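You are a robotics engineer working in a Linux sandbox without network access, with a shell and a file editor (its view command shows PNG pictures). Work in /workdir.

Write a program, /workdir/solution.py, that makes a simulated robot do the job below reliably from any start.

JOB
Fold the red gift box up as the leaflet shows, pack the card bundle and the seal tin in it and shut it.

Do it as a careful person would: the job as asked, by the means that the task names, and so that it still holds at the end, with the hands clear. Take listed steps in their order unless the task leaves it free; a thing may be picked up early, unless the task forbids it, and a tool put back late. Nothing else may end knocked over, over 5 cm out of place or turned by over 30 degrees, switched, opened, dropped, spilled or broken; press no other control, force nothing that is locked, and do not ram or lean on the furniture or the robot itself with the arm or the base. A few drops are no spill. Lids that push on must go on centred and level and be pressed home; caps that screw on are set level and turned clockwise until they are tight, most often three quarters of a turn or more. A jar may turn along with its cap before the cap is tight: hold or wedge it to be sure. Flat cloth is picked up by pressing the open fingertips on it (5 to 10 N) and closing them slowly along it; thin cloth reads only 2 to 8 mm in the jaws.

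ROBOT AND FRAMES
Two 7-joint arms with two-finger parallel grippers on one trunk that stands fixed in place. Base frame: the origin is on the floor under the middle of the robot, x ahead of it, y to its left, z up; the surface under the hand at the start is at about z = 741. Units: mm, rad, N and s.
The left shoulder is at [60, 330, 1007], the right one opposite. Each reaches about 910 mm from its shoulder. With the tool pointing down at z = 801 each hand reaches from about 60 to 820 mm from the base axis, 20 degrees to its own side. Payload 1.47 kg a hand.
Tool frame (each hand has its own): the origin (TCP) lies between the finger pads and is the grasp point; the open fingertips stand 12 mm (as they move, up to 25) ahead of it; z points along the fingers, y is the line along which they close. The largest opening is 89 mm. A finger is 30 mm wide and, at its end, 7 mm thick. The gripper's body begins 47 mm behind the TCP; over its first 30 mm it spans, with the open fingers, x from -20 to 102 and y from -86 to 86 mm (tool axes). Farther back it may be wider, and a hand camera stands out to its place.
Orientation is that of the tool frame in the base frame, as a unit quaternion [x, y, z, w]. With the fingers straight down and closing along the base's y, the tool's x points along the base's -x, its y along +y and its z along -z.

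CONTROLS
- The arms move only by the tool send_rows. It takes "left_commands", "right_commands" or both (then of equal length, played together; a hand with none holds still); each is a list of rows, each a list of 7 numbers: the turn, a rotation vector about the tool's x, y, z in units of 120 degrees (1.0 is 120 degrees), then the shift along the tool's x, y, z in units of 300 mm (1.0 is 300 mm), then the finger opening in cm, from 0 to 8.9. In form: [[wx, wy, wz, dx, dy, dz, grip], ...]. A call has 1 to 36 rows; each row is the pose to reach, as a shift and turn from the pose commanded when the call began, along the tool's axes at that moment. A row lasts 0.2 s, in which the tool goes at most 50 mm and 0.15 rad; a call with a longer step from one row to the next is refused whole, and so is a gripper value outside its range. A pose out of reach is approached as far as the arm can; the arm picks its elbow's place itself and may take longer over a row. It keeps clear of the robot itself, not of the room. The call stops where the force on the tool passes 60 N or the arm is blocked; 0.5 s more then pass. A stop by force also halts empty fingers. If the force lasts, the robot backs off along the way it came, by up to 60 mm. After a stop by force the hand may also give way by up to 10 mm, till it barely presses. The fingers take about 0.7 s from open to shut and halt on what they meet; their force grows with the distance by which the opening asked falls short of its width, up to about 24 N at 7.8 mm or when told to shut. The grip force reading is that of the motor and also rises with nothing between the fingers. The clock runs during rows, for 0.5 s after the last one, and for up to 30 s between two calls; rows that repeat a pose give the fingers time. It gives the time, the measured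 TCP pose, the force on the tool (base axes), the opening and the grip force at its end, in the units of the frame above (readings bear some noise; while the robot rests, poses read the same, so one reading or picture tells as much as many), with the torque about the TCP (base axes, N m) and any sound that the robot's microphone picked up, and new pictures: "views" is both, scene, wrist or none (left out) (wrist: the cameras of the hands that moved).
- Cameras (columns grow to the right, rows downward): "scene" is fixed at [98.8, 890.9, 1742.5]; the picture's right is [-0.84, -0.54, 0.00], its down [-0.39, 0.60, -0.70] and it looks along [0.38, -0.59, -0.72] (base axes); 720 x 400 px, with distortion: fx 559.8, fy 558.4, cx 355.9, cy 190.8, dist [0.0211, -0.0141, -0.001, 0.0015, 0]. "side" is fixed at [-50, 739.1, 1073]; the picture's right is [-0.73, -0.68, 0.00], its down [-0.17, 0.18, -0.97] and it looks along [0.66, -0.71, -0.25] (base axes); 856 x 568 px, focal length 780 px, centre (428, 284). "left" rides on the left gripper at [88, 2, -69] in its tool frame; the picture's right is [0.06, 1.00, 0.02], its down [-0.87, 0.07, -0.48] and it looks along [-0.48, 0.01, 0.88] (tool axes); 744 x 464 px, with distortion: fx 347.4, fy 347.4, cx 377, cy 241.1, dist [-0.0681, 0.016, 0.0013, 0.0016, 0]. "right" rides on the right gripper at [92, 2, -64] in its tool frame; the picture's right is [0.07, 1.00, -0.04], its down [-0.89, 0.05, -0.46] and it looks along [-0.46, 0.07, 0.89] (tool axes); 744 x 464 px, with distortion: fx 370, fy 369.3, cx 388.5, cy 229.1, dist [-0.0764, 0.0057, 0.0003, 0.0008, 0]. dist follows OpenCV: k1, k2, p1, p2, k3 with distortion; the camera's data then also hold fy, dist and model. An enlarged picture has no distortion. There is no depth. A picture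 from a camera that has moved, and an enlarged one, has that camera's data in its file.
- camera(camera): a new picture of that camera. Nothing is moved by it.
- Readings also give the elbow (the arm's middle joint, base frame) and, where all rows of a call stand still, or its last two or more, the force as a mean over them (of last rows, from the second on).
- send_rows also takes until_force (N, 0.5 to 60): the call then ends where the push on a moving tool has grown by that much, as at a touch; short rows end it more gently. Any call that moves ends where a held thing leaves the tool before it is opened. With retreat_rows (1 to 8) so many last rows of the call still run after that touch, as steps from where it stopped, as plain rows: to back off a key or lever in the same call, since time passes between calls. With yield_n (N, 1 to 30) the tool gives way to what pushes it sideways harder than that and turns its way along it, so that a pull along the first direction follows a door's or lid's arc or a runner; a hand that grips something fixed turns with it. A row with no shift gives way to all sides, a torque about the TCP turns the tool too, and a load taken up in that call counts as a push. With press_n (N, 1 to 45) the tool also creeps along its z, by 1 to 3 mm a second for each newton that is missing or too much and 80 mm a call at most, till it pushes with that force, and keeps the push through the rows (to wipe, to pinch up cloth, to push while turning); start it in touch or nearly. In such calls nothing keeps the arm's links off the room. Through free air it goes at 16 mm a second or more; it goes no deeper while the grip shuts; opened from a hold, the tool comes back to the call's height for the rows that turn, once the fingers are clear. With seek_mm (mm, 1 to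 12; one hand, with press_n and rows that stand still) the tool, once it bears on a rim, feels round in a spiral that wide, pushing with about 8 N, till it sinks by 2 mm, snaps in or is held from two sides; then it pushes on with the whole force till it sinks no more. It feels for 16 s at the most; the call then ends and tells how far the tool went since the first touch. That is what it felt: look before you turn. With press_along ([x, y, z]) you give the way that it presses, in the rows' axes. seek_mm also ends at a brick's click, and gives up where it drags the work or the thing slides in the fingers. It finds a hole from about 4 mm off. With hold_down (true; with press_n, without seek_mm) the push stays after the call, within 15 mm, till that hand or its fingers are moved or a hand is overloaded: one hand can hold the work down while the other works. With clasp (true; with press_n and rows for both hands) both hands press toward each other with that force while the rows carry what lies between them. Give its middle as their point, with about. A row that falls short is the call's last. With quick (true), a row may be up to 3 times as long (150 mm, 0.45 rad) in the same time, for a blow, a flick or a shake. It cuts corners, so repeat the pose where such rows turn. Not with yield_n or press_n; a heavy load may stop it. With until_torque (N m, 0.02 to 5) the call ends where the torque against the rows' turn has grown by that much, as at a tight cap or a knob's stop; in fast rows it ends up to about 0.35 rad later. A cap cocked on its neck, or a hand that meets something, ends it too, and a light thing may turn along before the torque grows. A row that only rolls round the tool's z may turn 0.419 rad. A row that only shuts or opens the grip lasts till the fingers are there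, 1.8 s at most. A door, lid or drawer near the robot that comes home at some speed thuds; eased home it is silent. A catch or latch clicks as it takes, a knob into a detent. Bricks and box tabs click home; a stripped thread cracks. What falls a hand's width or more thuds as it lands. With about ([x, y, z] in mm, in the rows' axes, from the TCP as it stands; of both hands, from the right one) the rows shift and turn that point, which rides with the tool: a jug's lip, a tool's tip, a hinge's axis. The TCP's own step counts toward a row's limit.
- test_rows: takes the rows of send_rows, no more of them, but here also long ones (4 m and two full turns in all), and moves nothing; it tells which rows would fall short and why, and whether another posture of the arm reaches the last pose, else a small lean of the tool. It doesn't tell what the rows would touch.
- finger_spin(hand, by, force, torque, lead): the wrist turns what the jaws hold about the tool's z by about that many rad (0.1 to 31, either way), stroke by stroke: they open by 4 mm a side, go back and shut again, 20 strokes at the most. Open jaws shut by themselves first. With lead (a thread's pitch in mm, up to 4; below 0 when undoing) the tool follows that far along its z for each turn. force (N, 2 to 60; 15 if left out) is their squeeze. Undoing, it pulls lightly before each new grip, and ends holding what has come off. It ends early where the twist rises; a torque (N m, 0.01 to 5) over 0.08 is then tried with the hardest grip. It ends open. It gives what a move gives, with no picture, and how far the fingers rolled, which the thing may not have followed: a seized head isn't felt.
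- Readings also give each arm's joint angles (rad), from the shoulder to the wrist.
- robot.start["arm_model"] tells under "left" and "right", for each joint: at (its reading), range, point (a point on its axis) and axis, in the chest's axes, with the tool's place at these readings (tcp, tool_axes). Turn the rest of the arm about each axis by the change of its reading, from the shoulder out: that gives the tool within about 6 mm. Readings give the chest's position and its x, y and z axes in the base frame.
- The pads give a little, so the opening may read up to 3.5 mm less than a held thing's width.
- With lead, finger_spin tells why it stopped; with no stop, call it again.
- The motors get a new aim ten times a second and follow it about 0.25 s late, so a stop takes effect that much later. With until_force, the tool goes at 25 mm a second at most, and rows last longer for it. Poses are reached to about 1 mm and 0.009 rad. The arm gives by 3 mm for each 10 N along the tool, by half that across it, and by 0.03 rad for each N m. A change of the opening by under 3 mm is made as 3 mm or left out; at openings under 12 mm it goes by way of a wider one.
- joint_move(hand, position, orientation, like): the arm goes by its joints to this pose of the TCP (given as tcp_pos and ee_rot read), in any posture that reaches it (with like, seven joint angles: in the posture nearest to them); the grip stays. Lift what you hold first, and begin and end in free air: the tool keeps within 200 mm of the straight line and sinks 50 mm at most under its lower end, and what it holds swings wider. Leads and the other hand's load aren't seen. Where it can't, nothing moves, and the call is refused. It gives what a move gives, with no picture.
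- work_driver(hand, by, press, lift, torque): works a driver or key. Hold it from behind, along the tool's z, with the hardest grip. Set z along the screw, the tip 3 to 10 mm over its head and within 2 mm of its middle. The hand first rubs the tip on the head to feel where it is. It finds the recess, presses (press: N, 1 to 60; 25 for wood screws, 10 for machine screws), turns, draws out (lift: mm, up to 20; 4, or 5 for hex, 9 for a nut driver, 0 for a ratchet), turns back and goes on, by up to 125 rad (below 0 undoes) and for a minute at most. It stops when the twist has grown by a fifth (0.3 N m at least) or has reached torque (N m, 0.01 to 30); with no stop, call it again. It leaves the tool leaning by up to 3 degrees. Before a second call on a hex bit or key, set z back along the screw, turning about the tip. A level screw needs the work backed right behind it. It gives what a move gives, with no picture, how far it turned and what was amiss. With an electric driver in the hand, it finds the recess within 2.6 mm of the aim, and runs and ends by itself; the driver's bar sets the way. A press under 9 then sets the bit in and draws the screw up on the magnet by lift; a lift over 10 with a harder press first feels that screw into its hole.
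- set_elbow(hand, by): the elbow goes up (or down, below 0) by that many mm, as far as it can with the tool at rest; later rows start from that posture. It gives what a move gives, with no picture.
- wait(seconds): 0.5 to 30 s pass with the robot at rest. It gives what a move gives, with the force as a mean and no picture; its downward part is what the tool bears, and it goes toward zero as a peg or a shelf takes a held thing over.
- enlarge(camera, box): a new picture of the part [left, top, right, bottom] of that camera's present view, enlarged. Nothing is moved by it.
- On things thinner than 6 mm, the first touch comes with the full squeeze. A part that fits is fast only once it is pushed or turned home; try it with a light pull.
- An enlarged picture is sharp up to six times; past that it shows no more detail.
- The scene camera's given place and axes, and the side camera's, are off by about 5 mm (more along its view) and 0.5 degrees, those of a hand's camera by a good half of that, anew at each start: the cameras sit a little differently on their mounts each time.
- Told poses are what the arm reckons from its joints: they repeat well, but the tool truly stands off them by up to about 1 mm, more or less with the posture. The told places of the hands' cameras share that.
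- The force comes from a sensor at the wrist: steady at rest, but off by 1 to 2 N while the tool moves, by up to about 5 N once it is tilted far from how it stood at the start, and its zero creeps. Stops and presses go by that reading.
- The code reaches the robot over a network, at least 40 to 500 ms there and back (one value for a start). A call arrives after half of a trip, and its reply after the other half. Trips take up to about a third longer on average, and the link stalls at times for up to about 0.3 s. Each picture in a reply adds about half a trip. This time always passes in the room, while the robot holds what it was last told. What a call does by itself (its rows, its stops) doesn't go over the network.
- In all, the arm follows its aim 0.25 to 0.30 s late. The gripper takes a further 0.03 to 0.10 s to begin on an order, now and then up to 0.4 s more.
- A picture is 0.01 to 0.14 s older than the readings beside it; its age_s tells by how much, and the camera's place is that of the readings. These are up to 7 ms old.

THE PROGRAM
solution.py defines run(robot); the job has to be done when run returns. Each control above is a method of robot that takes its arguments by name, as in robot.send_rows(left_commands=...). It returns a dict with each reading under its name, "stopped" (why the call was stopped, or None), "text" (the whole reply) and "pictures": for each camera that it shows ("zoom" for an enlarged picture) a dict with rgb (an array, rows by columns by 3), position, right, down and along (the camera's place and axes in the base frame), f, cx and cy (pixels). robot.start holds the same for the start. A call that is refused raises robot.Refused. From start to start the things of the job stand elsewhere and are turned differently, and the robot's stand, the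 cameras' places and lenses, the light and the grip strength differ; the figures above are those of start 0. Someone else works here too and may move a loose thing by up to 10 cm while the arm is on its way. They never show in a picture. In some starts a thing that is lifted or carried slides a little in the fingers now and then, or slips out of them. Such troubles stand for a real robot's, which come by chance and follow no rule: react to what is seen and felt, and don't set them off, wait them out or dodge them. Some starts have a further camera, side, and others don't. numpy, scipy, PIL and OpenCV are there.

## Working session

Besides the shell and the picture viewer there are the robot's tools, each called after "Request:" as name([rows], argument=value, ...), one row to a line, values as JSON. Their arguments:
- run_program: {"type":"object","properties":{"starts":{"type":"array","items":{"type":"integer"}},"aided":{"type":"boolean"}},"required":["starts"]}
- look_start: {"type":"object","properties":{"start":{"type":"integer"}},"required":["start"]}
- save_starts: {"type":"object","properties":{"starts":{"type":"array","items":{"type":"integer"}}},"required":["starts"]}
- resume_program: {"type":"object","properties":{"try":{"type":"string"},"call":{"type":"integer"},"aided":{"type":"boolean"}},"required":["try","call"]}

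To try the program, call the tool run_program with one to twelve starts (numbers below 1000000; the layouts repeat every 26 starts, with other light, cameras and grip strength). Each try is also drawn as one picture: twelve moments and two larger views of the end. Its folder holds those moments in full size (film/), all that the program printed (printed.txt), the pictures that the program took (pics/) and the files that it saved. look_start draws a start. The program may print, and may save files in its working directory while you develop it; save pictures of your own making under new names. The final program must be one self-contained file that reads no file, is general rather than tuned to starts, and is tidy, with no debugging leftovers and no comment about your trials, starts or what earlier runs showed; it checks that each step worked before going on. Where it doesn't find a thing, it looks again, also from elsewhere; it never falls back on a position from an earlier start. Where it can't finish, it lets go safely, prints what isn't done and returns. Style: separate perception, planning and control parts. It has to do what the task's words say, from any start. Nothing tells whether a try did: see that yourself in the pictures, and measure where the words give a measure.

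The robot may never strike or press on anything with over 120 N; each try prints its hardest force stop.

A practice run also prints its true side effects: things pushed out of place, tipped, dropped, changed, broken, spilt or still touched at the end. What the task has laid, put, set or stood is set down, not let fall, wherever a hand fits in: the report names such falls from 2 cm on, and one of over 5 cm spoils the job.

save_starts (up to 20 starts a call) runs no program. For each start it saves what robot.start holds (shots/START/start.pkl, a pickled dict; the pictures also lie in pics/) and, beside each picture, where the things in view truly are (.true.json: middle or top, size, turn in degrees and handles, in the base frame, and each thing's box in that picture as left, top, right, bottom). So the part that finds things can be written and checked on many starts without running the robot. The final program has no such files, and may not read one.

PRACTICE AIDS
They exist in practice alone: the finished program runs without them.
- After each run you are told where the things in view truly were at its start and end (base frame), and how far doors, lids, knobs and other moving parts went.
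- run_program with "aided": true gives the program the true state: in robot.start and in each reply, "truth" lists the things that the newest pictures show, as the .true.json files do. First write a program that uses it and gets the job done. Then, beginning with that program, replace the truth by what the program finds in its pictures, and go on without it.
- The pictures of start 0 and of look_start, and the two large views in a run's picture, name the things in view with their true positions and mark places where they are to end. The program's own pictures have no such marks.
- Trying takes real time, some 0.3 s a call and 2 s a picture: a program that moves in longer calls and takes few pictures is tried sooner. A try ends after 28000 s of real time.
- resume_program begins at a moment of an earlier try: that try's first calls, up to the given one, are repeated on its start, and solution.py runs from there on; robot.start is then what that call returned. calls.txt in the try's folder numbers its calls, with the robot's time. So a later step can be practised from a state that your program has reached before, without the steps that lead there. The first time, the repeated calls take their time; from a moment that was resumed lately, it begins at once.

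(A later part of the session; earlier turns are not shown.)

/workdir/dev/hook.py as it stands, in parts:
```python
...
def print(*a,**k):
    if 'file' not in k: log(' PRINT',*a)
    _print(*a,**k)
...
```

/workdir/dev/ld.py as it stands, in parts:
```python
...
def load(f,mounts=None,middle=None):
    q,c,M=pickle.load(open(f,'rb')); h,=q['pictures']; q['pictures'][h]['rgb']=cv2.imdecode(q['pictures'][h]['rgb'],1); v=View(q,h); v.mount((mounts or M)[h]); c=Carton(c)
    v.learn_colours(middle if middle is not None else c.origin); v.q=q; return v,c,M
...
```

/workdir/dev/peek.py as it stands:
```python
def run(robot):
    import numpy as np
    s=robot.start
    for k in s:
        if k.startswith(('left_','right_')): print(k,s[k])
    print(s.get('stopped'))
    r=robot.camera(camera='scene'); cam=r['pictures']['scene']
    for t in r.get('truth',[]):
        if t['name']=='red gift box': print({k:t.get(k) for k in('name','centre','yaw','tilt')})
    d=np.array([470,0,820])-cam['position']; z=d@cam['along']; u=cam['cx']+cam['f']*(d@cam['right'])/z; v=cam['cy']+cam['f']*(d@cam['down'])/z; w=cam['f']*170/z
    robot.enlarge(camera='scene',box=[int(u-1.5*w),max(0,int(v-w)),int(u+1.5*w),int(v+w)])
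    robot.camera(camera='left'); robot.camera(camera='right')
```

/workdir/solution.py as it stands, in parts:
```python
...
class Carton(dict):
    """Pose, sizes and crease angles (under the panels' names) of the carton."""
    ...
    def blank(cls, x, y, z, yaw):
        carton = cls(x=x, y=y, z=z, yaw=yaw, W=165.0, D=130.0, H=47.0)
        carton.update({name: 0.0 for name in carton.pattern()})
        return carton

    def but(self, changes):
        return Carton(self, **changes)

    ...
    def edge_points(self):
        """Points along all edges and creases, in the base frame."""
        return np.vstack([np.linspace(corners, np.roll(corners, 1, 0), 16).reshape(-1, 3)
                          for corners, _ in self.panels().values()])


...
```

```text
truly, at the end (base frame, mm): red gift box middle [434.0, -24.0, 749.0], turned -90.0 degrees; card bundle middle [439.0, 14.0, 759.0], turned 180.0 degrees; red gift box inside top [436.0, -24.0, 750.0], turned -90.0 degrees; seal tin middle [439.0, -58.0, 758.0], turned -158.0 degrees; red gift box right back ear middle [497.0, -85.0, 771.0], turned to 89.3 degrees (shut 90.0, open 0.0); red gift box left back ear middle [498.0, 36.0, 771.0], turned to 89.3 degrees (shut 90.0, open 0.0); red gift box back wall middle [502.0, -25.0, 771.0], turned to 87.2 degrees (shut 90.0, open 0.0); red gift box lid middle [442.0, -24.0, 792.0], turned to 93.7 degrees (shut 90.0, open 0.0); red gift box right lid wing middle [439.0, -105.0, 776.0], turned to 90.0 degrees (shut 90.0, open 0.0); red gift box left lid wing middle [440.0, 57.0, 776.0], turned to 88.5 degrees (shut 90.0, open 0.0); red gift box right side middle [434.0, -109.0, 771.0], turned to 89.7 degrees (shut 90.0, open 0.0); red gift box left side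 middle [435.0, 61.0, 771.0], turned to 89.7 degrees (shut 90.0, open 0.0); red gift box wall top middle [371.0, -24.0, 793.0], turned to 94.4 degrees (shut 90.0, open 0.0); red gift box right front ear middle [371.0, -79.0, 771.0], turned to 89.6 degrees (shut 90.0, open 0.0); red gift box left front ear middle [372.0, 31.0, 771.0], turned to 89.6 degrees (shut 90.0, open 0.0); red gift box lid flap middle [380.0, -24.0, 773.0], turned to 85.8 degrees (shut 90.0, open 0.0)
truly, parts that move: red gift box right back ear turns from 90 (shut) to 0 (open) degrees: 0 at the start, -25.2 to 156.8 on the way, 89.3 at the end; red gift box right side turns from 90 (shut) to 0 (open) degrees: 0 at the start, 0 to 145 on the way, 89.7 at the end; red gift box right lid wing turns from 90 (shut) to 0 (open) degrees: 0 at the start, 0 to 156.4 on the way, 90 at the end; red gift box back wall turns from 90 (shut) to 0 (open) degrees: -0 at the start, -0.5 to 92 on the way, 87.2 at the end; red gift box right front ear turns from 90 (shut) to 0 (open) degrees: -0 at the start, -25.2 to 155.5 on the way, 89.6 at the end; red gift box lid turns from 90 (shut) to 0 (open) degrees: -0 at the start, -26.1 to 93.7 on the way, 93.7 at the end; red gift box left side turns from 90 (shut) to 0 (open) degrees: 0 at the start, 0 to 144.4 on the way, 89.7 at the end; red gift box left front ear turns from 90 (shut) to 0 (open) degrees: -0 at the start, -23.6 to 156.3 on the way, 89.6 at the end
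The box is folded, packed and shut.

start 788: the program ran to its end; ended at 752 s after 298 calls; force stops 0; side effects: none; picture: runs/091_start788/film.png
truly, at the start (base frame, mm): red gift box middle [483.0, 6.0, 734.0], turned -88.0 degrees; card bundle middle [513.0, 234.0, 741.0], turned -112.0 degrees; red gift box inside top [485.0, 6.0, 735.0], turned -88.0 degrees; seal tin middle [455.0, -260.0, 741.0], turned -99.0 degrees; red gift box left side middle [480.0, 108.0, 734.0], turned to -0.0 degrees (shut 90.0, open 0.0); red gift box left front ear middle [393.0, 105.0, 734.0], turned to -0.0 degrees (shut 90.0, open 0.0); red gift box right back ear middle [571.0, -93.0, 734.0], turned to 0.0 degrees (shut 90.0, open 0.0); red gift box left back ear middle [564.0, 110.0, 734.0], turned to 0.0 degrees (shut 90.0, open 0.0); red gift box right side middle [487.0, -95.0, 734.0], turned to -0.0 degrees (shut 90.0, open 0.0); red gift box right lid wing middle [653.0, -79.0, 734.0], turned to 0.0 degrees (shut 90.0, open 0.0); red gift box front wall middle [399.0, 3.0, 734.0], turned to -0.0 degrees (shut 90.0, open 0.0); red gift box back wall middle [568.0, 9.0, 734.0], turned to -0.0 degrees (shut 90.0, open 0.0); red gift box wall top middle [373.0, 3.0, 734.0], turned to -0.0 degrees (shut 90.0, open 0.0); red gift box right front ear middle [399.0, -98.0, 734.0], turned to -0.0 degrees (shut 90.0, open 0.0); red gift box left lid wing middle [647.0, 102.0, 734.0], turned to 0.0 degrees (shut 90.0, open 0.0); red gift box inner wall middle [347.0, 2.0, 734.0], turned to 0.0 degrees (shut 90.0, open 0.0)
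truly, at the end (base frame, mm): red gift box middle [433.0, -1.0, 734.0], turned -90.0 degrees; card bundle middle [436.0, 30.0, 744.0], turned 180.0 degrees; red gift box inside top [434.0, -1.0, 735.0], turned -90.0 degrees; seal tin middle [436.0, -36.0, 744.0], turned -173.0 degrees; red gift box right back ear middle [492.0, -54.0, 756.0], turned to 89.4 degrees (shut 90.0, open 0.0); red gift box left back ear middle [492.0, 53.0, 756.0], turned to 89.4 degrees (shut 90.0, open 0.0); red gift box back wall middle [496.0, -1.0, 756.0], turned to 87.2 degrees (shut 90.0, open 0.0); red gift box lid middle [440.0, -1.0, 778.0], turned to 93.3 degrees (shut 90.0, open 0.0); red gift box right lid wing middle [438.0, -75.0, 762.0], turned to 91.0 degrees (shut 90.0, open 0.0); red gift box left lid wing middle [437.0, 74.0, 762.0], turned to 90.3 degrees (shut 90.0, open 0.0); red gift box right side middle [433.0, -80.0, 756.0], turned to 89.7 degrees (shut 90.0, open 0.0); red gift box left side middle [433.0, 78.0, 756.0], turned to 89.7 degrees (shut 90.0, open 0.0); red gift box wall top middle [374.0, -1.0, 778.0], turned to 94.3 degrees (shut 90.0, open 0.0); red gift box right front ear middle [374.0, -52.0, 756.0], turned to 89.6 degrees (shut 90.0, open 0.0); leaflet middle [853.0, 44.0, 865.0], turned -82.0 degrees; red gift box lid flap middle [382.0, -1.0, 759.0], turned to 86.2 degrees (shut 90.0, open 0.0)
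truly, parts that move: red gift box left side turns from 90 (shut) to 0 (open) degrees: -0 at the start, -0 to 144.5 on the way, 89.7 at the end; red gift box left front ear turns from 90 (shut) to 0 (open) degrees: -0 at the start, -23.9 to 152.5 on the way, 89.6 at the end; red gift box right back ear turns from 90 (shut) to 0 (open) degrees: 0 at the start, -23.9 to 159.6 on the way, 89.4 at the end; red gift box left back ear turns from 90 (shut) to 0 (open) degrees: 0 at the start, -23.8 to 156.3 on the way, 89.4 at the end; red gift box right side turns from 90 (shut) to 0 (open) degrees: -0 at the start, -0 to 144.6 on the way, 89.7 at the end; red gift box right lid wing turns from 90 (shut) to 0 (open) degrees: 0 at the start, 0 to 156.2 on the way, 91 at the end; red gift box front wall turns from 90 (shut) to 0 (open) degrees: -0 at the start, -0 to 92.4 on the way, 89.4 at the end; red gift box back wall turns from 90 (shut) to 0 (open) degrees: -0 at the start, -0.4 to 90.8 on the way, 87.2 at the end
Packing the seal tin: the seal tin is not between the fingers
The box is folded, packed and shut.

start 789: the program ran to its end; ended at 633 s after 294 calls; force stops 0; side effects: none; picture: runs/091_start789/film.png
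truly, at the start (base frame, mm): red gift box middle [446.0, 96.0, 746.0], turned -92.0 degrees; card bundle middle [398.0, 282.0, 752.0], turned -15.0 degrees; red gift box inside top [448.0, 96.0, 747.0], turned -92.0 degrees; seal tin middle [447.0, -181.0, 753.0], turned -108.0 degrees; red gift box left side middle [449.0, 207.0, 746.0], turned to -0.0 degrees (shut 90.0, open 0.0); red gift box left front ear middle [359.0, 210.0, 746.0], turned to -0.0 degrees (shut 90.0, open 0.0); red gift box left back ear middle [536.0, 205.0, 746.0], turned to 0.0 degrees (shut 90.0, open 0.0); red gift box left lid wing middle [621.0, 191.0, 746.0], turned to 0.0 degrees (shut 90.0, open 0.0); red gift box front wall middle [359.0, 98.0, 746.0], turned to -0.0 degrees (shut 90.0, open 0.0); red gift box right side middle [443.0, -15.0, 746.0], turned to -0.0 degrees (shut 90.0, open 0.0); red gift box back wall middle [533.0, 94.0, 746.0], turned to -0.0 degrees (shut 90.0, open 0.0); red gift box wall top middle [331.0, 99.0, 746.0], turned to -0.0 degrees (shut 90.0, open 0.0); red gift box right back ear middle [529.0, -18.0, 746.0], turned to 0.0 degrees (shut 90.0, open 0.0); red gift box right front ear middle [353.0, -13.0, 746.0], turned to -0.0 degrees (shut 90.0, open 0.0); red gift box inner wall middle [304.0, 100.0, 746.0], turned to 0.0 degrees (shut 90.0, open 0.0); red gift box lid middle [615.0, 91.0, 746.0], turned to -0.0 degrees (shut 90.0, open 0.0)
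truly, at the end (base frame, mm): red gift box middle [437.0, 21.0, 746.0], turned -90.0 degrees; card bundle middle [445.0, 59.0, 755.0], turned 0.0 degrees; red gift box inside top [439.0, 21.0, 747.0], turned -90.0 degrees; seal tin middle [448.0, -13.0, 756.0], turned -152.0 degrees; red gift box left back ear middle [497.0, 80.0, 770.0], turned to 89.4 degrees (shut 90.0, open 0.0); red gift box right back ear middle [497.0, -39.0, 770.0], turned to 89.4 degrees (shut 90.0, open 0.0); red gift box back wall middle [501.0, 20.0, 770.0], turned to 87.4 degrees (shut 90.0, open 0.0); red gift box lid middle [445.0, 21.0, 794.0], turned to 92.8 degrees (shut 90.0, open 0.0); red gift box left lid wing middle [442.0, 103.0, 776.0], turned to 90.3 degrees (shut 90.0, open 0.0); red gift box right lid wing middle [442.0, -61.0, 776.0], turned to 90.6 degrees (shut 90.0, open 0.0); red gift box left side middle [438.0, 107.0, 770.0], turned to 89.8 degrees (shut 90.0, open 0.0); red gift box right side middle [437.0, -66.0, 770.0], turned to 89.8 degrees (shut 90.0, open 0.0); red gift box wall top middle [378.0, 21.0, 794.0], turned to 93.9 degrees (shut 90.0, open 0.0); red gift box lid flap middle [386.0, 21.0, 774.0], turned to 86.8 degrees (shut 90.0, open 0.0); red gift box left front ear middle [378.0, 77.0, 770.0], turned to 89.6 degrees (shut 90.0, open 0.0); red gift box right front ear middle [378.0, -35.0, 770.0], turned to 89.6 degrees (shut 90.0, open 0.0)
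truly, parts that move: red gift box left side turns from 90 (shut) to 0 (open) degrees: -0 at the start, -0 to 146.6 on the way, 89.8 at the end; red gift box left front ear turns from 90 (shut) to 0 (open) degrees: -0 at the start, -27.9 to 156.6 on the way, 89.6 at the end; red gift box left back ear turns from 90 (shut) to 0 (open) degrees: 0 at the start, -27.9 to 155.6 on the way, 89.4 at the end; red gift box left lid wing turns from 90 (shut) to 0 (open) degrees: 0 at the start, 0 to 156.9 on the way, 90.3 at the end; red gift box front wall turns from 90 (shut) to 0 (open) degrees: -0 at the start, -0 to 91.8 on the way, 89.4 at the end; red gift box right side turns from 90 (shut) to 0 (open) degrees: -0 at the start, -0 to 145.7 on the way, 89.8 at the end; red gift box back wall turns from 90 (shut) to 0 (open) degrees: -0 at the start, -0.5 to 90.6 on the way, 87.4 at the end; red gift box wall top turns from 90 (shut) to 0 (open) degrees: -0 at the start, -0 to 97 on the way, 93.9 at the end
The box is folded, packed and shut.

start 796: the program ran to its end; ended at 766 s after 299 calls; force stops 0; side effects: none; picture: runs/091_start796/film.png
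truly, at the start (base frame, mm): red gift box middle [554.0, -48.0, 737.0], turned -124.0 degrees; card bundle middle [620.0, 242.0, 743.0], turned -165.0 degrees; red gift box inside top [555.0, -49.0, 738.0], turned -124.0 degrees; seal tin middle [477.0, -233.0, 744.0], turned -145.0 degrees; red gift box right side middle [498.0, -133.0, 737.0], turned to -0.0 degrees (shut 90.0, open 0.0); red gift box right front ear middle [422.0, -82.0, 737.0], turned to -0.0 degrees (shut 90.0, open 0.0); red gift box right back ear middle [574.0, -184.0, 737.0], turned to 0.0 degrees (shut 90.0, open 0.0); red gift box front wall middle [477.0, 3.0, 737.0], turned to -0.0 degrees (shut 90.0, open 0.0); red gift box wall top middle [454.0, 18.0, 737.0], turned to -0.0 degrees (shut 90.0, open 0.0); red gift box inner wall middle [431.0, 34.0, 737.0], turned to -0.0 degrees (shut 90.0, open 0.0); red gift box back wall middle [630.0, -100.0, 737.0], turned to -0.0 degrees (shut 90.0, open 0.0); stamp cleaner bottle middle [683.0, 451.0, 848.0], turned -52.0 degrees; red gift box right lid wing middle [655.0, -225.0, 737.0], turned to 0.0 degrees (shut 90.0, open 0.0); red gift box lid middle [703.0, -148.0, 737.0], turned to -0.0 degrees (shut 90.0, open 0.0); red gift box left side middle [610.0, 36.0, 737.0], turned to -0.0 degrees (shut 90.0, open 0.0); red gift box left front ear middle [535.0, 86.0, 737.0], turned to -0.0 degrees (shut 90.0, open 0.0)
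truly, at the end (base frame, mm): red gift box middle [452.0, 2.0, 737.0], turned -90.0 degrees; card bundle middle [454.0, 31.0, 746.0], turned 180.0 degrees; red gift box inside top [453.0, 2.0, 738.0], turned -90.0 degrees; seal tin middle [454.0, -31.0, 747.0], turned 140.0 degrees; red gift box right back ear middle [516.0, -47.0, 762.0], turned to 89.4 degrees (shut 90.0, open 0.0); red gift box left back ear middle [515.0, 50.0, 762.0], turned to 89.4 degrees (shut 90.0, open 0.0); red gift box back wall middle [520.0, 2.0, 762.0], turned to 87.5 degrees (shut 90.0, open 0.0); red gift box lid middle [459.0, 2.0, 786.0], turned to 93.3 degrees (shut 90.0, open 0.0); red gift box right lid wing middle [456.0, -70.0, 767.0], turned to 90.6 degrees (shut 90.0, open 0.0); red gift box left lid wing middle [456.0, 74.0, 767.0], turned to 89.2 degrees (shut 90.0, open 0.0); red gift box right side middle [452.0, -75.0, 762.0], turned to 89.9 degrees (shut 90.0, open 0.0); red gift box left side middle [451.0, 78.0, 762.0], turned to 89.8 degrees (shut 90.0, open 0.0); red gift box wall top middle [388.0, 1.0, 787.0], turned to 94.5 degrees (shut 90.0, open 0.0); red gift box right front ear middle [388.0, -48.0, 762.0], turned to 89.6 degrees (shut 90.0, open 0.0); red gift box lid flap middle [396.0, 1.0, 765.0], turned to 86.4 degrees (shut 90.0, open 0.0); red gift box left front ear middle [388.0, 50.0, 762.0], turned to 89.6 degrees (shut 90.0, open 0.0)
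truly, parts that move: red gift box right side turns from 90 (shut) to 0 (open) degrees: -0 at the start, -0 to 144.5 on the way, 89.9 at the end; red gift box right front ear turns from 90 (shut) to 0 (open) degrees: -0 at the start, -23.3 to 155.1 on the way, 89.6 at the end; red gift box right back ear turns from 90 (shut) to 0 (open) degrees: 0 at the start, -23.2 to 158.7 on the way, 89.4 at the end; red gift box front wall turns from 90 (shut) to 0 (open) degrees: -0 at the start, -0 to 91.2 on the way, 89.5 at the end; red gift box wall top turns from 90 (shut) to 0 (open) degrees: -0 at the start, -0 to 97.7 on the way, 94.5 at the end; red gift box inner wall turns from 90 (shut) to 0 (open) degrees: -0 at the start, -0 to 108.5 on the way, 84.7 at the end; red gift box back wall turns from 90 (shut) to 0 (open) degrees: -0 at the start, -0.9 to 90.6 on the way, 87.5 at the end; red gift box right lid wing turns from 90 (shut) to 0 (open) degrees: 0 at the start, 0 to 155.1 on the way, 90.6 at the end
The box is folded, packed and shut.

start 799: the program ran to its end; ended at 730 s after 321 calls; force stops 0; side effects: none; picture: runs/091_start799/film.png
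truly, at the start (base frame, mm): red gift box middle [423.0, -67.0, 734.0], turned -89.0 degrees; card bundle middle [466.0, 162.0, 741.0], turned 50.0 degrees; red gift box inside top [425.0, -67.0, 736.0], turned -89.0 degrees; seal tin middle [386.0, -324.0, 741.0], turned -73.0 degrees; red gift box left side middle [420.0, 46.0, 734.0], turned to -0.0 degrees (shut 90.0, open 0.0); red gift box left back ear middle [515.0, 48.0, 734.0], turned to 0.0 degrees (shut 90.0, open 0.0); red gift box left front ear middle [324.0, 43.0, 734.0], turned to -0.0 degrees (shut 90.0, open 0.0); red gift box left lid wing middle [608.0, 39.0, 734.0], turned to 0.0 degrees (shut 90.0, open 0.0); red gift box right back ear middle [520.0, -177.0, 734.0], turned to 0.0 degrees (shut 90.0, open 0.0); red gift box right side middle [425.0, -180.0, 734.0], turned to -0.0 degrees (shut 90.0, open 0.0); stamp cleaner bottle middle [459.0, 421.0, 845.0], turned -2.0 degrees; red gift box back wall middle [518.0, -65.0, 734.0], turned to -0.0 degrees (shut 90.0, open 0.0); red gift box front wall middle [328.0, -69.0, 734.0], turned to -0.0 degrees (shut 90.0, open 0.0); red gift box right lid wing middle [613.0, -164.0, 734.0], turned to 0.0 degrees (shut 90.0, open 0.0); red gift box right front ear middle [329.0, -182.0, 734.0], turned to -0.0 degrees (shut 90.0, open 0.0); red gift box wall top middle [299.0, -70.0, 734.0], turned to -0.0 degrees (shut 90.0, open 0.0)
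truly, at the end (base frame, mm): red gift box middle [396.0, -46.0, 734.0], turned -89.0 degrees; card bundle middle [466.0, 205.0, 741.0], turned 50.0 degrees; red gift box inside top [398.0, -46.0, 736.0], turned -89.0 degrees; seal tin middle [386.0, -324.0, 741.0], turned -73.0 degrees; red gift box left lid wing middle [579.0, 38.0, 769.0], turned to 91.5 degrees (shut 90.0, open 0.0); red gift box right lid wing middle [581.0, -127.0, 769.0], turned to 89.5 degrees (shut 90.0, open 0.0); red gift box lid flap middle [664.0, -43.0, 762.0], turned to 1.0 degrees (shut 90.0, open 0.0); red gift box lid middle [580.0, -44.0, 750.0], turned to 0.0 degrees (shut 90.0, open 0.0); leaflet middle [838.0, -207.0, 866.0], turned -95.0 degrees; red gift box right back ear middle [463.0, -103.0, 760.0], turned to 89.8 degrees (shut 90.0, open 0.0); red gift box left back ear middle [460.0, 12.0, 759.0], turned to 93.9 degrees (shut 90.0, open 0.0); red gift box back wall middle [491.0, -45.0, 738.0], turned to 7.7 degrees (shut 90.0, open 0.0); red gift box right side middle [397.0, -133.0, 760.0], turned to 90.4 degrees (shut 90.0, open 0.0); red gift box left side middle [396.0, 40.0, 760.0], turned to 91.4 degrees (shut 90.0, open 0.0); red gift box wall top middle [331.0, -47.0, 786.0], turned to 93.1 degrees (shut 90.0, open 0.0); red gift box right front ear middle [331.0, -102.0, 760.0], turned to 89.6 degrees (shut 90.0, open 0.0)
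truly, parts that move: red gift box left side turns from 90 (shut) to 0 (open) degrees: -0 at the start, -0 to 146.5 on the way, 91.4 at the end; red gift box left back ear turns from 90 (shut) to 0 (open) degrees: 0 at the start, -27.9 to 163.8 on the way, 93.9 at the end; red gift box left front ear turns from 90 (shut) to 0 (open) degrees: -0 at the start, -27.9 to 161.5 on the way, 89.6 at the end; red gift box left lid wing turns from 90 (shut) to 0 (open) degrees: 0 at the start, 0 to 156.8 on the way, 91.5 at the end; red gift box right back ear turns from 90 (shut) to 0 (open) degrees: 0 at the start, -27.9 to 158.4 on the way, 89.8 at the end; red gift box right side turns from 90 (shut) to 0 (open) degrees: -0 at the start, -0 to 146.8 on the way, 90.4 at the end; red gift box back wall turns from 90 (shut) to 0 (open) degrees: -0 at the start, -0.9 to 90.5 on the way, 7.7 at the end; red gift box front wall turns from 90 (shut) to 0 (open) degrees: -0 at the start, -0 to 90.6 on the way, 89.5 at the end
The lid flap: something lay in the way of the fingers
The lid flap: something lay in the way of the fingers
The lid flap: something lay in the way of the fingers
The lid flap: something lay in the way of the fingers
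The lid flap: something lay in the way of the fingers
Stopped, as the lid flap does not succeed. Not done: the lid flap, the back wall, packing the card bundle, packing the seal tin, shutting the lid.

start 801: the program ran to its end; ended at 650 s after 305 calls; force stops 0; side effects: none; picture: runs/091_start801/film.png
truly, at the start (base frame, mm): red gift box middle [368.0, -90.0, 743.0], turned -81.0 degrees; card bundle middle [373.0, 167.0, 750.0], turned 124.0 degrees; red gift box inside top [370.0, -90.0, 744.0], turned -81.0 degrees; seal tin middle [411.0, -312.0, 750.0], turned -117.0 degrees; red gift box left back ear middle [441.0, 23.0, 743.0], turned to 0.0 degrees (shut 90.0, open 0.0); red gift box left lid wing middle [530.0, 26.0, 743.0], turned to 0.0 degrees (shut 90.0, open 0.0); red gift box right side middle [384.0, -188.0, 743.0], turned to -0.0 degrees (shut 90.0, open 0.0); red gift box left side middle [352.0, 8.0, 743.0], turned to -0.0 degrees (shut 90.0, open 0.0); red gift box right front ear middle [294.0, -203.0, 743.0], turned to -0.0 degrees (shut 90.0, open 0.0); red gift box right back ear middle [473.0, -174.0, 743.0], turned to 0.0 degrees (shut 90.0, open 0.0); red gift box back wall middle [458.0, -75.0, 743.0], turned to -0.0 degrees (shut 90.0, open 0.0); red gift box lid middle [542.0, -62.0, 743.0], turned to 0.0 degrees (shut 90.0, open 0.0); red gift box lid flap middle [621.0, -49.0, 743.0], turned to 0.0 degrees (shut 90.0, open 0.0); red gift box front wall middle [279.0, -105.0, 743.0], turned to -0.0 degrees (shut 90.0, open 0.0); red gift box left front ear middle [262.0, -7.0, 743.0], turned to -0.0 degrees (shut 90.0, open 0.0); red gift box wall top middle [253.0, -109.0, 743.0], turned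 to -0.0 degrees (shut 90.0, open 0.0)
truly, at the end (base frame, mm): red gift box middle [410.0, -44.0, 743.0], turned -90.0 degrees; card bundle middle [373.0, 167.0, 750.0], turned 124.0 degrees; red gift box inside top [411.0, -44.0, 744.0], turned -90.0 degrees; seal tin middle [411.0, -312.0, 750.0], turned -117.0 degrees; red gift box right lid wing middle [584.0, -117.0, 777.0], turned to 89.0 degrees (shut 90.0, open 0.0); red gift box left lid wing middle [584.0, 27.0, 777.0], turned to 89.8 degrees (shut 90.0, open 0.0); red gift box lid flap middle [664.0, -45.0, 773.0], turned to 0.8 degrees (shut 90.0, open 0.0); red gift box lid middle [584.0, -45.0, 760.0], turned to 0.0 degrees (shut 90.0, open 0.0); leaflet middle [846.0, -43.0, 874.0], turned -96.0 degrees; red gift box right back ear middle [474.0, -95.0, 766.0], turned to 89.0 degrees (shut 90.0, open 0.0); red gift box left back ear middle [473.0, 6.0, 766.0], turned to 90.9 degrees (shut 90.0, open 0.0); red gift box back wall middle [500.0, -45.0, 746.0], turned to 9.1 degrees (shut 90.0, open 0.0); red gift box right side middle [409.0, -121.0, 766.0], turned to 89.5 degrees (shut 90.0, open 0.0); red gift box left side middle [410.0, 32.0, 766.0], turned to 89.5 degrees (shut 90.0, open 0.0); stamp cleaner bottle middle [846.0, -370.0, 853.0], turned -149.0 degrees; red gift box wall top middle [346.0, -44.0, 789.0], turned to 90.1 degrees (shut 90.0, open 0.0)
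truly, parts that move: red gift box left back ear turns from 90 (shut) to 0 (open) degrees: 0 at the start, -27.9 to 160.3 on the way, 90.9 at the end; red gift box left lid wing turns from 90 (shut) to 0 (open) degrees: 0 at the start, 0 to 154.3 on the way, 89.8 at the end; red gift box right side turns from 90 (shut) to 0 (open) degrees: -0 at the start, -0 to 147 on the way, 89.5 at the end; red gift box left side turns from 90 (shut) to 0 (open) degrees: -0 at the start, -0 to 146 on the way, 89.5 at the end; red gift box right front ear turns from 90 (shut) to 0 (open) degrees: -0 at the start, -29.7 to 154.2 on the way, 89.5 at the end; red gift box right back ear turns from 90 (shut) to 0 (open) degrees: 0 at the start, -29.8 to 157.9 on the way, 89 at the end; red gift box back wall turns from 90 (shut) to 0 (open) degrees: -0 at the start, -0.6 to 90.6 on the way, 9.1 at the end; red gift box lid turns from 90 (shut) to 0 (open) degrees: 0 at the start, -1.1 to 12.4 on the way, 0 at the end
The lid flap: something lay in the way of the fingers
The lid flap: something lay in the way of the fingers
The lid flap: something lay in the way of the fingers
The lid flap: something lay in the way of the fingers
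The lid flap: something lay in the way of the fingers
Stopped, as the lid flap does not succeed. Not done: the lid flap, the back wall, packing the card bundle, packing the seal tin, shutting the lid.

start 802: the program ran to its end; ended at 661 s after 295 calls; force stops 0; side effects: none; picture: runs/091_start802/film.png
truly, at the start (base frame, mm): red gift box middle [546.0, 18.0, 751.0], turned -93.0 degrees; card bundle middle [504.0, 251.0, 758.0], turned 132.0 degrees; red gift box inside top [548.0, 18.0, 753.0], turned -93.0 degrees; seal tin middle [531.0, -247.0, 759.0], turned -87.0 degrees; red gift box left front ear middle [457.0, 135.0, 751.0], turned to -0.0 degrees (shut 90.0, open 0.0); red gift box left side middle [552.0, 130.0, 751.0], turned to 0.0 degrees (shut 90.0, open 0.0); red gift box right front ear middle [446.0, -89.0, 751.0], turned to -0.0 degrees (shut 90.0, open 0.0); red gift box wall top middle [431.0, 24.0, 751.0], turned to -0.0 degrees (shut 90.0, open 0.0); red gift box inner wall middle [405.0, 25.0, 751.0], turned to -0.0 degrees (shut 90.0, open 0.0); red gift box front wall middle [457.0, 23.0, 751.0], turned to -0.0 degrees (shut 90.0, open 0.0); red gift box right side middle [541.0, -94.0, 751.0], turned to 0.0 degrees (shut 90.0, open 0.0); red gift box left back ear middle [641.0, 126.0, 751.0], turned to 0.0 degrees (shut 90.0, open 0.0); red gift box right back ear middle [630.0, -98.0, 751.0], turned to 0.0 degrees (shut 90.0, open 0.0); red gift box back wall middle [636.0, 14.0, 751.0], turned to -0.0 degrees (shut 90.0, open 0.0); stamp cleaner bottle middle [529.0, -476.0, 862.0], turned 110.0 degrees; red gift box left lid wing middle [728.0, 111.0, 751.0], turned to 0.0 degrees (shut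 90.0, open 0.0)
truly, at the end (base frame, mm): red gift box middle [459.0, 0.0, 751.0], turned -90.0 degrees; card bundle middle [464.0, 42.0, 761.0], turned 180.0 degrees; red gift box inside top [461.0, 0.0, 753.0], turned -90.0 degrees; seal tin middle [465.0, -35.0, 762.0], turned -162.0 degrees; red gift box left back ear middle [522.0, 64.0, 774.0], turned to 89.4 degrees (shut 90.0, open 0.0); red gift box right back ear middle [522.0, -63.0, 774.0], turned to 89.4 degrees (shut 90.0, open 0.0); red gift box back wall middle [527.0, 0.0, 774.0], turned to 87.2 degrees (shut 90.0, open 0.0); red gift box lid middle [466.0, 0.0, 796.0], turned to 93.2 degrees (shut 90.0, open 0.0); red gift box left lid wing middle [464.0, 85.0, 780.0], turned to 89.2 degrees (shut 90.0, open 0.0); red gift box right lid wing middle [464.0, -85.0, 780.0], turned to 87.8 degrees (shut 90.0, open 0.0); red gift box left side middle [459.0, 90.0, 774.0], turned to 89.8 degrees (shut 90.0, open 0.0); red gift box right side middle [459.0, -89.0, 774.0], turned to 89.8 degrees (shut 90.0, open 0.0); red gift box wall top middle [395.0, 0.0, 797.0], turned to 94.6 degrees (shut 90.0, open 0.0); red gift box left front ear middle [396.0, 58.0, 774.0], turned to 89.6 degrees (shut 90.0, open 0.0); red gift box lid flap middle [404.0, 0.0, 778.0], turned to 86.3 degrees (shut 90.0, open 0.0); red gift box right front ear middle [395.0, -57.0, 774.0], turned to 89.6 degrees (shut 90.0, open 0.0)
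truly, parts that move: red gift box left front ear turns from 90 (shut) to 0 (open) degrees: -0 at the start, -22.9 to 153.1 on the way, 89.6 at the end; red gift box left side turns from 90 (shut) to 0 (open) degrees: 0 at the start, 0 to 144.1 on the way, 89.8 at the end; red gift box right front ear turns from 90 (shut) to 0 (open) degrees: -0 at the start, -21.2 to 154.4 on the way, 89.6 at the end; red gift box wall top turns from 90 (shut) to 0 (open) degrees: -0 at the start, -0 to 97.1 on the way, 94.6 at the end; red gift box inner wall turns from 90 (shut) to 0 (open) degrees: -0 at the start, -0.1 to 108.4 on the way, 84.5 at the end; red gift box front wall turns from 90 (shut) to 0 (open) degrees: -0 at the start, -0 to 92.4 on the way, 89.4 at the end; red gift box right side turns from 90 (shut) to 0 (open) degrees: 0 at the start, 0 to 143.5 on the way, 89.8 at the end; red gift box left back ear turns from 90 (shut) to 0 (open) degrees: 0 at the start, -22.9 to 157.2 on the way, 89.4 at the end
The box is folded, packed and shut.
```

```bash
cd /workdir && python - <<'E'
import glob,cv2,numpy as np
ims=[]
for n in (799,801):
    im=cv2.imread(f'runs/091_start{n}/film.png'); ims.append(im[600:])
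cv2.imwrite('/tmp/m.png',np.vstack(ims))
E
cat runs/074_start19/printed.txt runs/074_start21/printed.txt; sed -n '205,240p' runs/091_start801/calls.txt | tr '\n' ';'
```

```text
The box is folded, packed and shut.
Packing the seal tin: the seal tin slipped from the fingers
The box is folded, packed and shut.
205 450.4 s send_rows;206 455.1 s wait;207 457.7 s send_rows;208 460.6 s send_rows;209 460.8 s camera;210 461.1 s camera;211 463.7 s send_rows;212 466.0 s send_rows;213 466.2 s camera;214 467.8 s send_rows;215 471.5 s send_rows;216 475.4 s send_rows;217 476.6 s send_rows;218 480.7 s send_rows;219 480.9 s camera;220 481.1 s camera;221 483.0 s send_rows;222 486.9 s send_rows;223 487.1 s camera;224 491.1 s send_rows;225 494.9 s send_rows;226 495.1 s camera;227 499.2 s send_rows;228 499.4 s camera;229 499.6 s camera;230 501.1 s send_rows;231 503.2 s send_rows;232 503.4 s camera;233 505.0 s send_rows;234 508.7 s send_rows;235 512.6 s send_rows;236 513.9 s send_rows;237 518.0 s send_rows;238 518.2 s camera;239 518.4 s camera;240 520.3 s send_rows;
```

View /tmp/m.png

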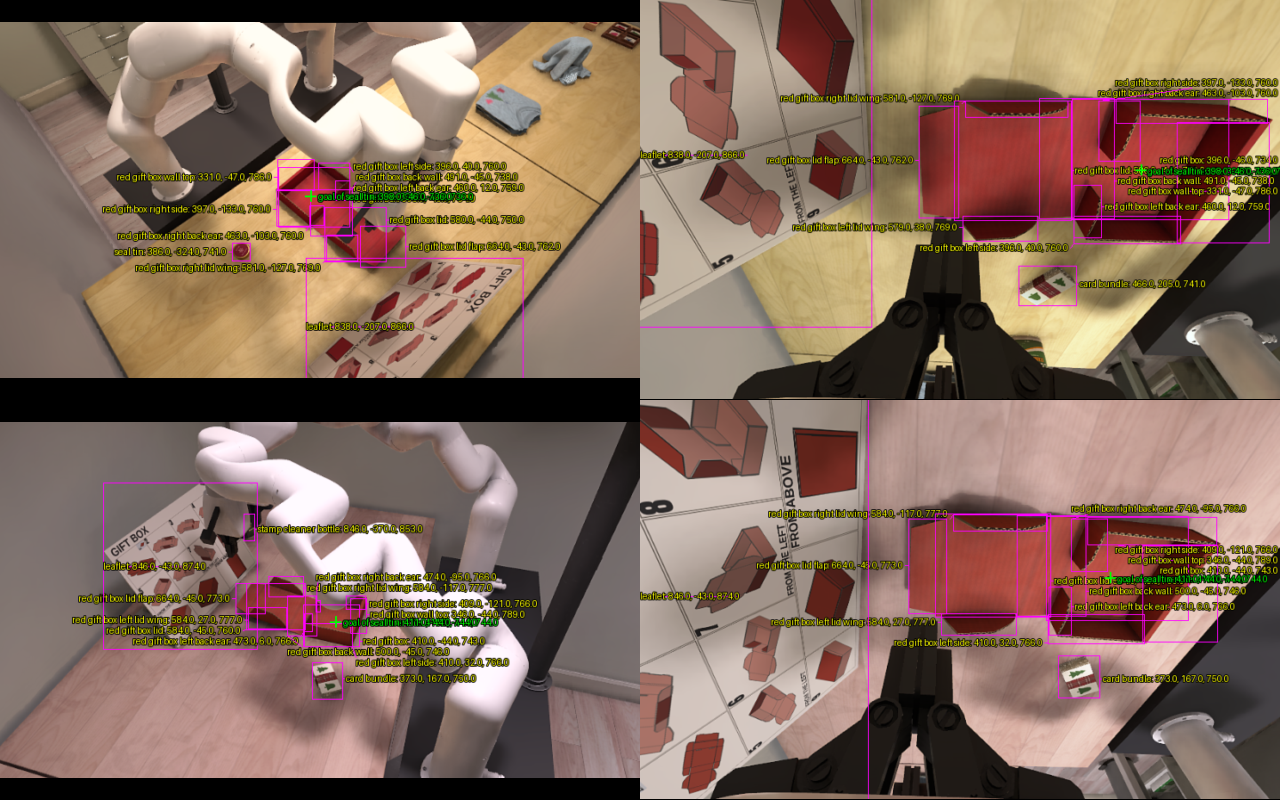

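```bash
cd /workdir && sed 's/\[470,0,820\]/[760,-80,830]/' dev/peek.py > solution.py; sed -n '262,290p' runs/091_start785/calls.txt | tr '\n' ';'; ls runs/091_start785/pics | grep side
```

```text
262 564.3 s send_rows;263 569.7 s send_rows;264 569.8 s camera;265 573.4 s send_rows;266 575.6 s send_rows;267 579.8 s send_rows;268 579.9 s camera;269 584.0 s send_rows;270 584.0 s camera;271 584.2 s camera;272 586.1 s send_rows;273 594.0 s send_rows;274 596.6 s send_rows;275 596.7 s camera;276 599.2 s send_rows;277 602.0 s send_rows;278 611.3 s send_rows;279 619.2 s send_rows;280 622.2 s send_rows;281 624.6 s send_rows;282 624.7 s camera;283 624.9 s camera;284 627.7 s send_rows;285 631.6 s send_rows;286 631.6 s camera;287 636.0 s send_rows;288 639.8 s send_rows;289 639.9 s camera;290 643.3 s send_rows;000_side.json
000_side.png
```

Request:
resume_program(try="091_start801", call=217)

```text
start 801: the program ran to its end; ended at 478 s after 4 calls; force stops 0; side effects: gift box lid is still touched; gift box leaflet is still touched; picture: runs/092_start801/film.png
truly, at the start (base frame, mm): red gift box middle [368.0, -90.0, 743.0], turned -81.0 degrees; card bundle middle [373.0, 167.0, 750.0], turned 124.0 degrees; red gift box inside top [370.0, -90.0, 744.0], turned -81.0 degrees; seal tin middle [411.0, -312.0, 750.0], turned -117.0 degrees; red gift box left back ear middle [441.0, 23.0, 743.0], turned to 0.0 degrees (shut 90.0, open 0.0); red gift box left lid wing middle [530.0, 26.0, 743.0], turned to 0.0 degrees (shut 90.0, open 0.0); red gift box right side middle [384.0, -188.0, 743.0], turned to -0.0 degrees (shut 90.0, open 0.0); red gift box left side middle [352.0, 8.0, 743.0], turned to -0.0 degrees (shut 90.0, open 0.0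); red gift box right front ear middle [294.0, -203.0, 743.0], turned to -0.0 degrees (shut 90.0, open 0.0); red gift box right back ear middle [473.0, -174.0, 743.0], turned to 0.0 degrees (shut 90.0, open 0.0); red gift box back wall middle [458.0, -75.0, 743.0], turned to -0.0 degrees (shut 90.0, open 0.0); red gift box lid middle [542.0, -62.0, 743.0], turned to 0.0 degrees (shut 90.0, open 0.0); red gift box lid flap middle [621.0, -49.0, 743.0], turned to 0.0 degrees (shut 90.0, open 0.0); red gift box front wall middle [279.0, -105.0, 743.0], turned to -0.0 degrees (shut 90.0, open 0.0); red gift box left front ear middle [262.0, -7.0, 743.0], turned to -0.0 degrees (shut 90.0, open 0.0); red gift box wall top middle [253.0, -109.0, 743.0], turned to -0.0 degrees (shut 90.0, open 0.0)
truly, at the end (base frame, mm): red gift box middle [410.0, -44.0, 751.0], turned -90.0 degrees; card bundle middle [373.0, 167.0, 750.0], turned 124.0 degrees; red gift box inside top [412.0, -44.0, 752.0], turned -90.0 degrees; seal tin middle [411.0, -312.0, 750.0], turned -117.0 degrees; red gift box lid middle [586.0, -45.0, 743.0], turned to 0.0 degrees (shut 90.0, open 0.0); red gift box back wall middle [500.0, -45.0, 743.0], turned to 7.1 degrees (shut 90.0, open 0.0); red gift box lid flap middle [666.0, -45.0, 743.0], turned to 0.8 degrees (shut 90.0, open 0.0); red gift box right lid wing middle [588.0, -117.0, 760.0], turned to 89.0 degrees (shut 90.0, open 0.0); red gift box left lid wing middle [589.0, 27.0, 760.0], turned to 89.8 degrees (shut 90.0, open 0.0); red gift box right back ear middle [477.0, -95.0, 766.0], turned to 89.0 degrees (shut 90.0, open 0.0); red gift box left back ear middle [476.0, 6.0, 766.0], turned to 90.9 degrees (shut 90.0, open 0.0); leaflet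 middle [841.0, -42.0, 874.0], turned -97.0 degrees; red gift box right side middle [413.0, -121.0, 774.0], turned to 89.6 degrees (shut 90.0, open 0.0); red gift box left side middle [414.0, 32.0, 774.0], turned to 89.6 degrees (shut 90.0, open 0.0); red gift box inner wall middle [354.0, -44.0, 782.0], turned to 89.0 degrees (shut 90.0, open 0.0); red gift box wall top middle [353.0, -44.0, 805.0], turned to 90.1 degrees (shut 90.0, open 0.0)
truly, parts that move: red gift box left back ear turns from 90 (shut) to 0 (open) degrees: 0 at the start, -27.9 to 160.3 on the way, 90.9 at the end; red gift box left lid wing turns from 90 (shut) to 0 (open) degrees: 0 at the start, 0 to 154.3 on the way, 89.8 at the end; red gift box right side turns from 90 (shut) to 0 (open) degrees: -0 at the start, -0 to 147 on the way, 89.6 at the end; red gift box left side turns from 90 (shut) to 0 (open) degrees: -0 at the start, -0 to 146 on the way, 89.6 at the end; red gift box right front ear turns from 90 (shut) to 0 (open) degrees: -0 at the start, -29.7 to 154.2 on the way, 89.5 at the end; red gift box right back ear turns from 90 (shut) to 0 (open) degrees: 0 at the start, -29.8 to 157.9 on the way, 89 at the end; red gift box back wall turns from 90 (shut) to 0 (open) degrees: -0 at the start, -0.6 to 90.6 on the way, 7.1 at the end; red gift box lid turns from 90 (shut) to 0 (open) degrees: 0 at the start, -1.1 to 12.4 on the way, 0 at the end
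left_tcp_pos [550.9, -47.7, 771.2]
left_ee_rot [0.707, 0.693, -0.04, 0.137]
left_contact_force [-1.5, 0.2, 2.8]
left_moment [0.19, -0.04, 0.06]
left_width 0.0
left_gripper_force 22.3
left_joint angles [0.548, 0.625, 0.096, 1.864, 0.178, 0.403, 2.016]
left_elbow [240.1, 213.9, 1214.0]
right_tcp_pos [710.4, -81.6, 795.8]
right_ee_rot [1.0, -0.002, 0.008, -0.001]
right_contact_force [-2.2, 0.4, 1.1]
right_moment [-0.05, -0.28, -0.03]
right_width 0.0
right_gripper_force 22.2
right_joint angles [0.29, 1.004, 0.141, 1.023, -0.136, 1.108, 0.428]
right_elbow [321.9, -243.9, 1120.0]
stopped in row 3 (right hand): the force on the tool changed by as much as was asked; the commanded pose now lies on the row's line, as far along as the tool got
```

```bash
cd /workdir && cp dev/solution_091.py solution.py; cp runs/092*/pics/*zoom.png /tmp/m.png
```

```text
(no output)
```

View /tmp/m.png

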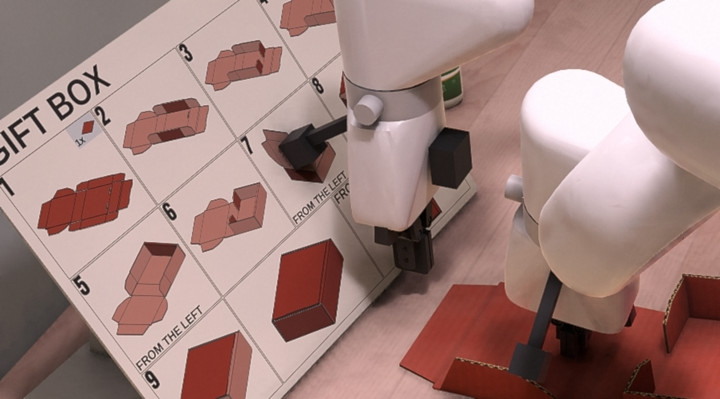

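Request:
save_starts(starts=[13,17,18,19,20,21,23,24,25])

```text
shots/13: start.pkl, pics/000_scene.true.json, pics/000_right.true.json, pics/000_left.true.json, pics/000_side.true.json
shots/17: start.pkl, pics/000_scene.true.json, pics/000_right.true.json, pics/000_left.true.json, pics/000_side.true.json
shots/18: start.pkl, pics/000_scene.true.json, pics/000_right.true.json, pics/000_left.true.json, pics/000_side.true.json
shots/19: start.pkl, pics/000_scene.true.json, pics/000_right.true.json, pics/000_left.true.json, pics/000_side.true.json
shots/20: start.pkl, pics/000_scene.true.json, pics/000_right.true.json, pics/000_left.true.json, pics/000_side.true.json
shots/21: start.pkl, pics/000_scene.true.json, pics/000_right.true.json, pics/000_left.true.json, pics/000_side.true.json
shots/23: start.pkl, pics/000_scene.true.json, pics/000_right.true.json, pics/000_left.true.json, pics/000_side.true.json
shots/24: start.pkl, pics/000_scene.true.json, pics/000_right.true.json, pics/000_left.true.json, pics/000_side.true.json
shots/25: start.pkl, pics/000_scene.true.json, pics/000_right.true.json, pics/000_left.true.json, pics/000_side.true.json
```

```bash
cd /workdir && python - <<'E'
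import glob,json,numpy as np
exec(open('/workdir/dev/solution_091.py').read())
R={}
for f in glob.glob('shots/*/pics/*.true.json'):
    n=int(f.split('/')[1])%26; t=json.load(open(f)); t=t if isinstance(t,list) else t.get('things',t)
    for x in t:
        if x['name'] in('leaflet','red gift box'): R.setdefault(n,{})[x['name']]=x
for n in sorted(R):
    b=R[n]['red gift box']; c=Carton.blank(*b['centre'],b['yaw']+90).but(dict(W=b['size'][0],D=b['size'][1])); xs=c.edge_points()[:,0]
    l=R[n].get('leaflet'); s=''
    if l:
        x0,y0,_=l['centre']; k=-np.tan(np.radians(l['yaw']+90))
        s=f"{x0:.0f},{y0:.0f},{l['yaw']:.0f} maxtip {min(x0+k*(y-y0) for y in(-110,110))-138:.0f}"
    print(n,round(xs.min()),round(xs.max()),s)
E
sed "s/'scene'/'side'/g; s/\[470,0,820\]/[450,0,830]/" dev/peek.py > solution.py
```

```text
0 270 750 
1 312 747 
2 322 717 
3 400 846 
4 288 740 
5 298 743 
6 277 735 
7 336 793 
8 317 748 
9 280 712 
10 331 783 
11 255 712 
12 321 762 
13 226 695 
14 379 838 
15 392 857 
16 377 816 
17 292 746 
18 246 727 
19 251 708 
20 219 697 
21 193 651 
22 375 825 
23 272 733 
24 240 677 
25 227 676 
```

Request:
resume_program(try="091_start785", call=278, aided=true)

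```text
start 785: the program ran to its end; ended at 612 s after 4 calls; force stops 0; side effects: gift box front is still touched; gift box lid is still touched; picture: runs/094_start785/film.png
truly, at the start (base frame, mm): red gift box middle [469.0, -49.0, 739.0], turned -85.0 degrees; card bundle middle [485.0, 241.0, 746.0], turned 91.0 degrees; red gift box inside top [471.0, -49.0, 741.0], turned -85.0 degrees; seal tin middle [458.0, -237.0, 746.0], turned -139.0 degrees; red gift box left side middle [459.0, 65.0, 739.0], turned to -0.0 degrees (shut 90.0, open 0.0); red gift box left front ear middle [367.0, 56.0, 739.0], turned to -0.0 degrees (shut 90.0, open 0.0); stamp cleaner bottle middle [425.0, 435.0, 850.0], turned -105.0 degrees; red gift box left back ear middle [548.0, 72.0, 739.0], turned to 0.0 degrees (shut 90.0, open 0.0); red gift box right front ear middle [387.0, -171.0, 739.0], turned to -0.0 degrees (shut 90.0, open 0.0); red gift box right side middle [479.0, -163.0, 739.0], turned to -0.0 degrees (shut 90.0, open 0.0); red gift box left lid wing middle [637.0, 69.0, 739.0], turned to 0.0 degrees (shut 90.0, open 0.0); red gift box front wall middle [380.0, -57.0, 739.0], turned to -0.0 degrees (shut 90.0, open 0.0); red gift box wall top middle [351.0, -60.0, 739.0], turned to -0.0 degrees (shut 90.0, open 0.0); red gift box back wall middle [559.0, -41.0, 739.0], turned to -0.0 degrees (shut 90.0, open 0.0); red gift box inner wall middle [322.0, -62.0, 739.0], turned to -0.0 degrees (shut 90.0, open 0.0); red gift box right back ear middle [568.0, -155.0, 739.0], turned to 0.0 degrees (shut 90.0, open 0.0)
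truly, at the end (base frame, mm): red gift box middle [433.0, 2.0, 739.0], turned -91.0 degrees; card bundle middle [441.0, 44.0, 749.0], turned 0.0 degrees; red gift box inside top [435.0, 2.0, 741.0], turned -91.0 degrees; seal tin middle [440.0, -32.0, 749.0], turned 146.0 degrees; red gift box wall top middle [372.0, 2.0, 791.0], turned to 94.7 degrees (shut 90.0, open 0.0); red gift box lid flap middle [433.0, 2.0, 888.0], turned to 56.2 degrees (shut 90.0, open 0.0); red gift box front wall middle [369.0, 2.0, 765.0], turned to 89.5 degrees (shut 90.0, open 0.0); red gift box inner wall middle [376.0, 2.0, 765.0], turned to 84.5 degrees (shut 90.0, open 0.0); red gift box left front ear middle [373.0, 59.0, 765.0], turned to 89.6 degrees (shut 90.0, open 0.0); red gift box lid middle [485.0, 1.0, 837.0], turned to 54.7 degrees (shut 90.0, open 0.0); red gift box left lid wing middle [469.0, 86.0, 829.0], turned to 88.8 degrees (shut 90.0, open 0.0); red gift box right lid wing middle [467.0, -83.0, 829.0], turned to 88.0 degrees (shut 90.0, open 0.0); red gift box left side middle [434.0, 90.0, 765.0], turned to 90.0 degrees (shut 90.0, open 0.0); red gift box right side middle [432.0, -87.0, 765.0], turned to 90.1 degrees (shut 90.0, open 0.0); red gift box back wall middle [507.0, 1.0, 763.0], turned to 67.4 degrees (shut 90.0, open 0.0); red gift box left back ear middle [494.0, 61.0, 765.0], turned to 90.1 degrees (shut 90.0, open 0.0)
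truly, parts that move: red gift box left side turns from 90 (shut) to 0 (open) degrees: -0 at the start, -0 to 146.6 on the way, 90 at the end; red gift box left front ear turns from 90 (shut) to 0 (open) degrees: -0 at the start, -27.9 to 155 on the way, 89.6 at the end; red gift box left back ear turns from 90 (shut) to 0 (open) degrees: 0 at the start, -27.9 to 159.2 on the way, 90.1 at the end; red gift box right front ear turns from 90 (shut) to 0 (open) degrees: -0 at the start, -27.9 to 159.3 on the way, 89.6 at the end; red gift box right side turns from 90 (shut) to 0 (open) degrees: -0 at the start, -0 to 146.2 on the way, 90.1 at the end; red gift box left lid wing turns from 90 (shut) to 0 (open) degrees: 0 at the start, 0 to 154.8 on the way, 88.8 at the end; red gift box front wall turns from 90 (shut) to 0 (open) degrees: -0 at the start, -0 to 90.6 on the way, 89.5 at the end; red gift box wall top turns from 90 (shut) to 0 (open) degrees: -0 at the start, -0 to 97.5 on the way, 94.7 at the end
left_tcp_pos [466.2, 2.0, 903.7]
left_ee_rot [0.709, 0.705, 0.001, 0.009]
left_contact_force [1.0, -0.1, 2.1]
left_moment [0.06, 0.22, -0.02]
left_width 0.0
left_gripper_force 18.6
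left_joint angles [0.747, 0.225, -0.073, 1.953, 0.019, 0.946, 2.232]
left_elbow [148.1, 253.8, 1281.1]
right_tcp_pos [356.4, 4.1, 803.8]
right_ee_rot [0.007, 0.954, -0.001, 0.299]
right_contact_force [-2.1, -0.7, 1.8]
right_moment [-0.04, -0.13, -0.04]
right_width 75.3
right_gripper_force 0.6
right_joint angles [0.73, 0.15, 0.237, 2.477, -1.332, 0.541, -0.977]
right_elbow [121.9, -257.9, 1289.1]
stopped in row 18 (left hand): the force on the tool changed by as much as was asked; the commanded pose now lies on the row's line, as far along as the tool got
{'name': 'red gift box', 'centre': [433.0, 2.0, 739.0], 'yaw': -91.0, 'tilt': 0}
```

```bash
cd /workdir && cp dev/solution_091.py solution.py; python - <<'E'
import glob,cv2,numpy as np
fs=sorted(glob.glob('runs/093*/pics/*.png'))[-3:-1]
cv2.imwrite('/tmp/m.png',np.hstack([cv2.resize(cv2.imread(f),(700,450)) for f in fs]))
E
```

```text
Traceback (most recent call last):
  File "<stdin>", line 3, in <module>
ValueError: need at least one array to concatenate
```

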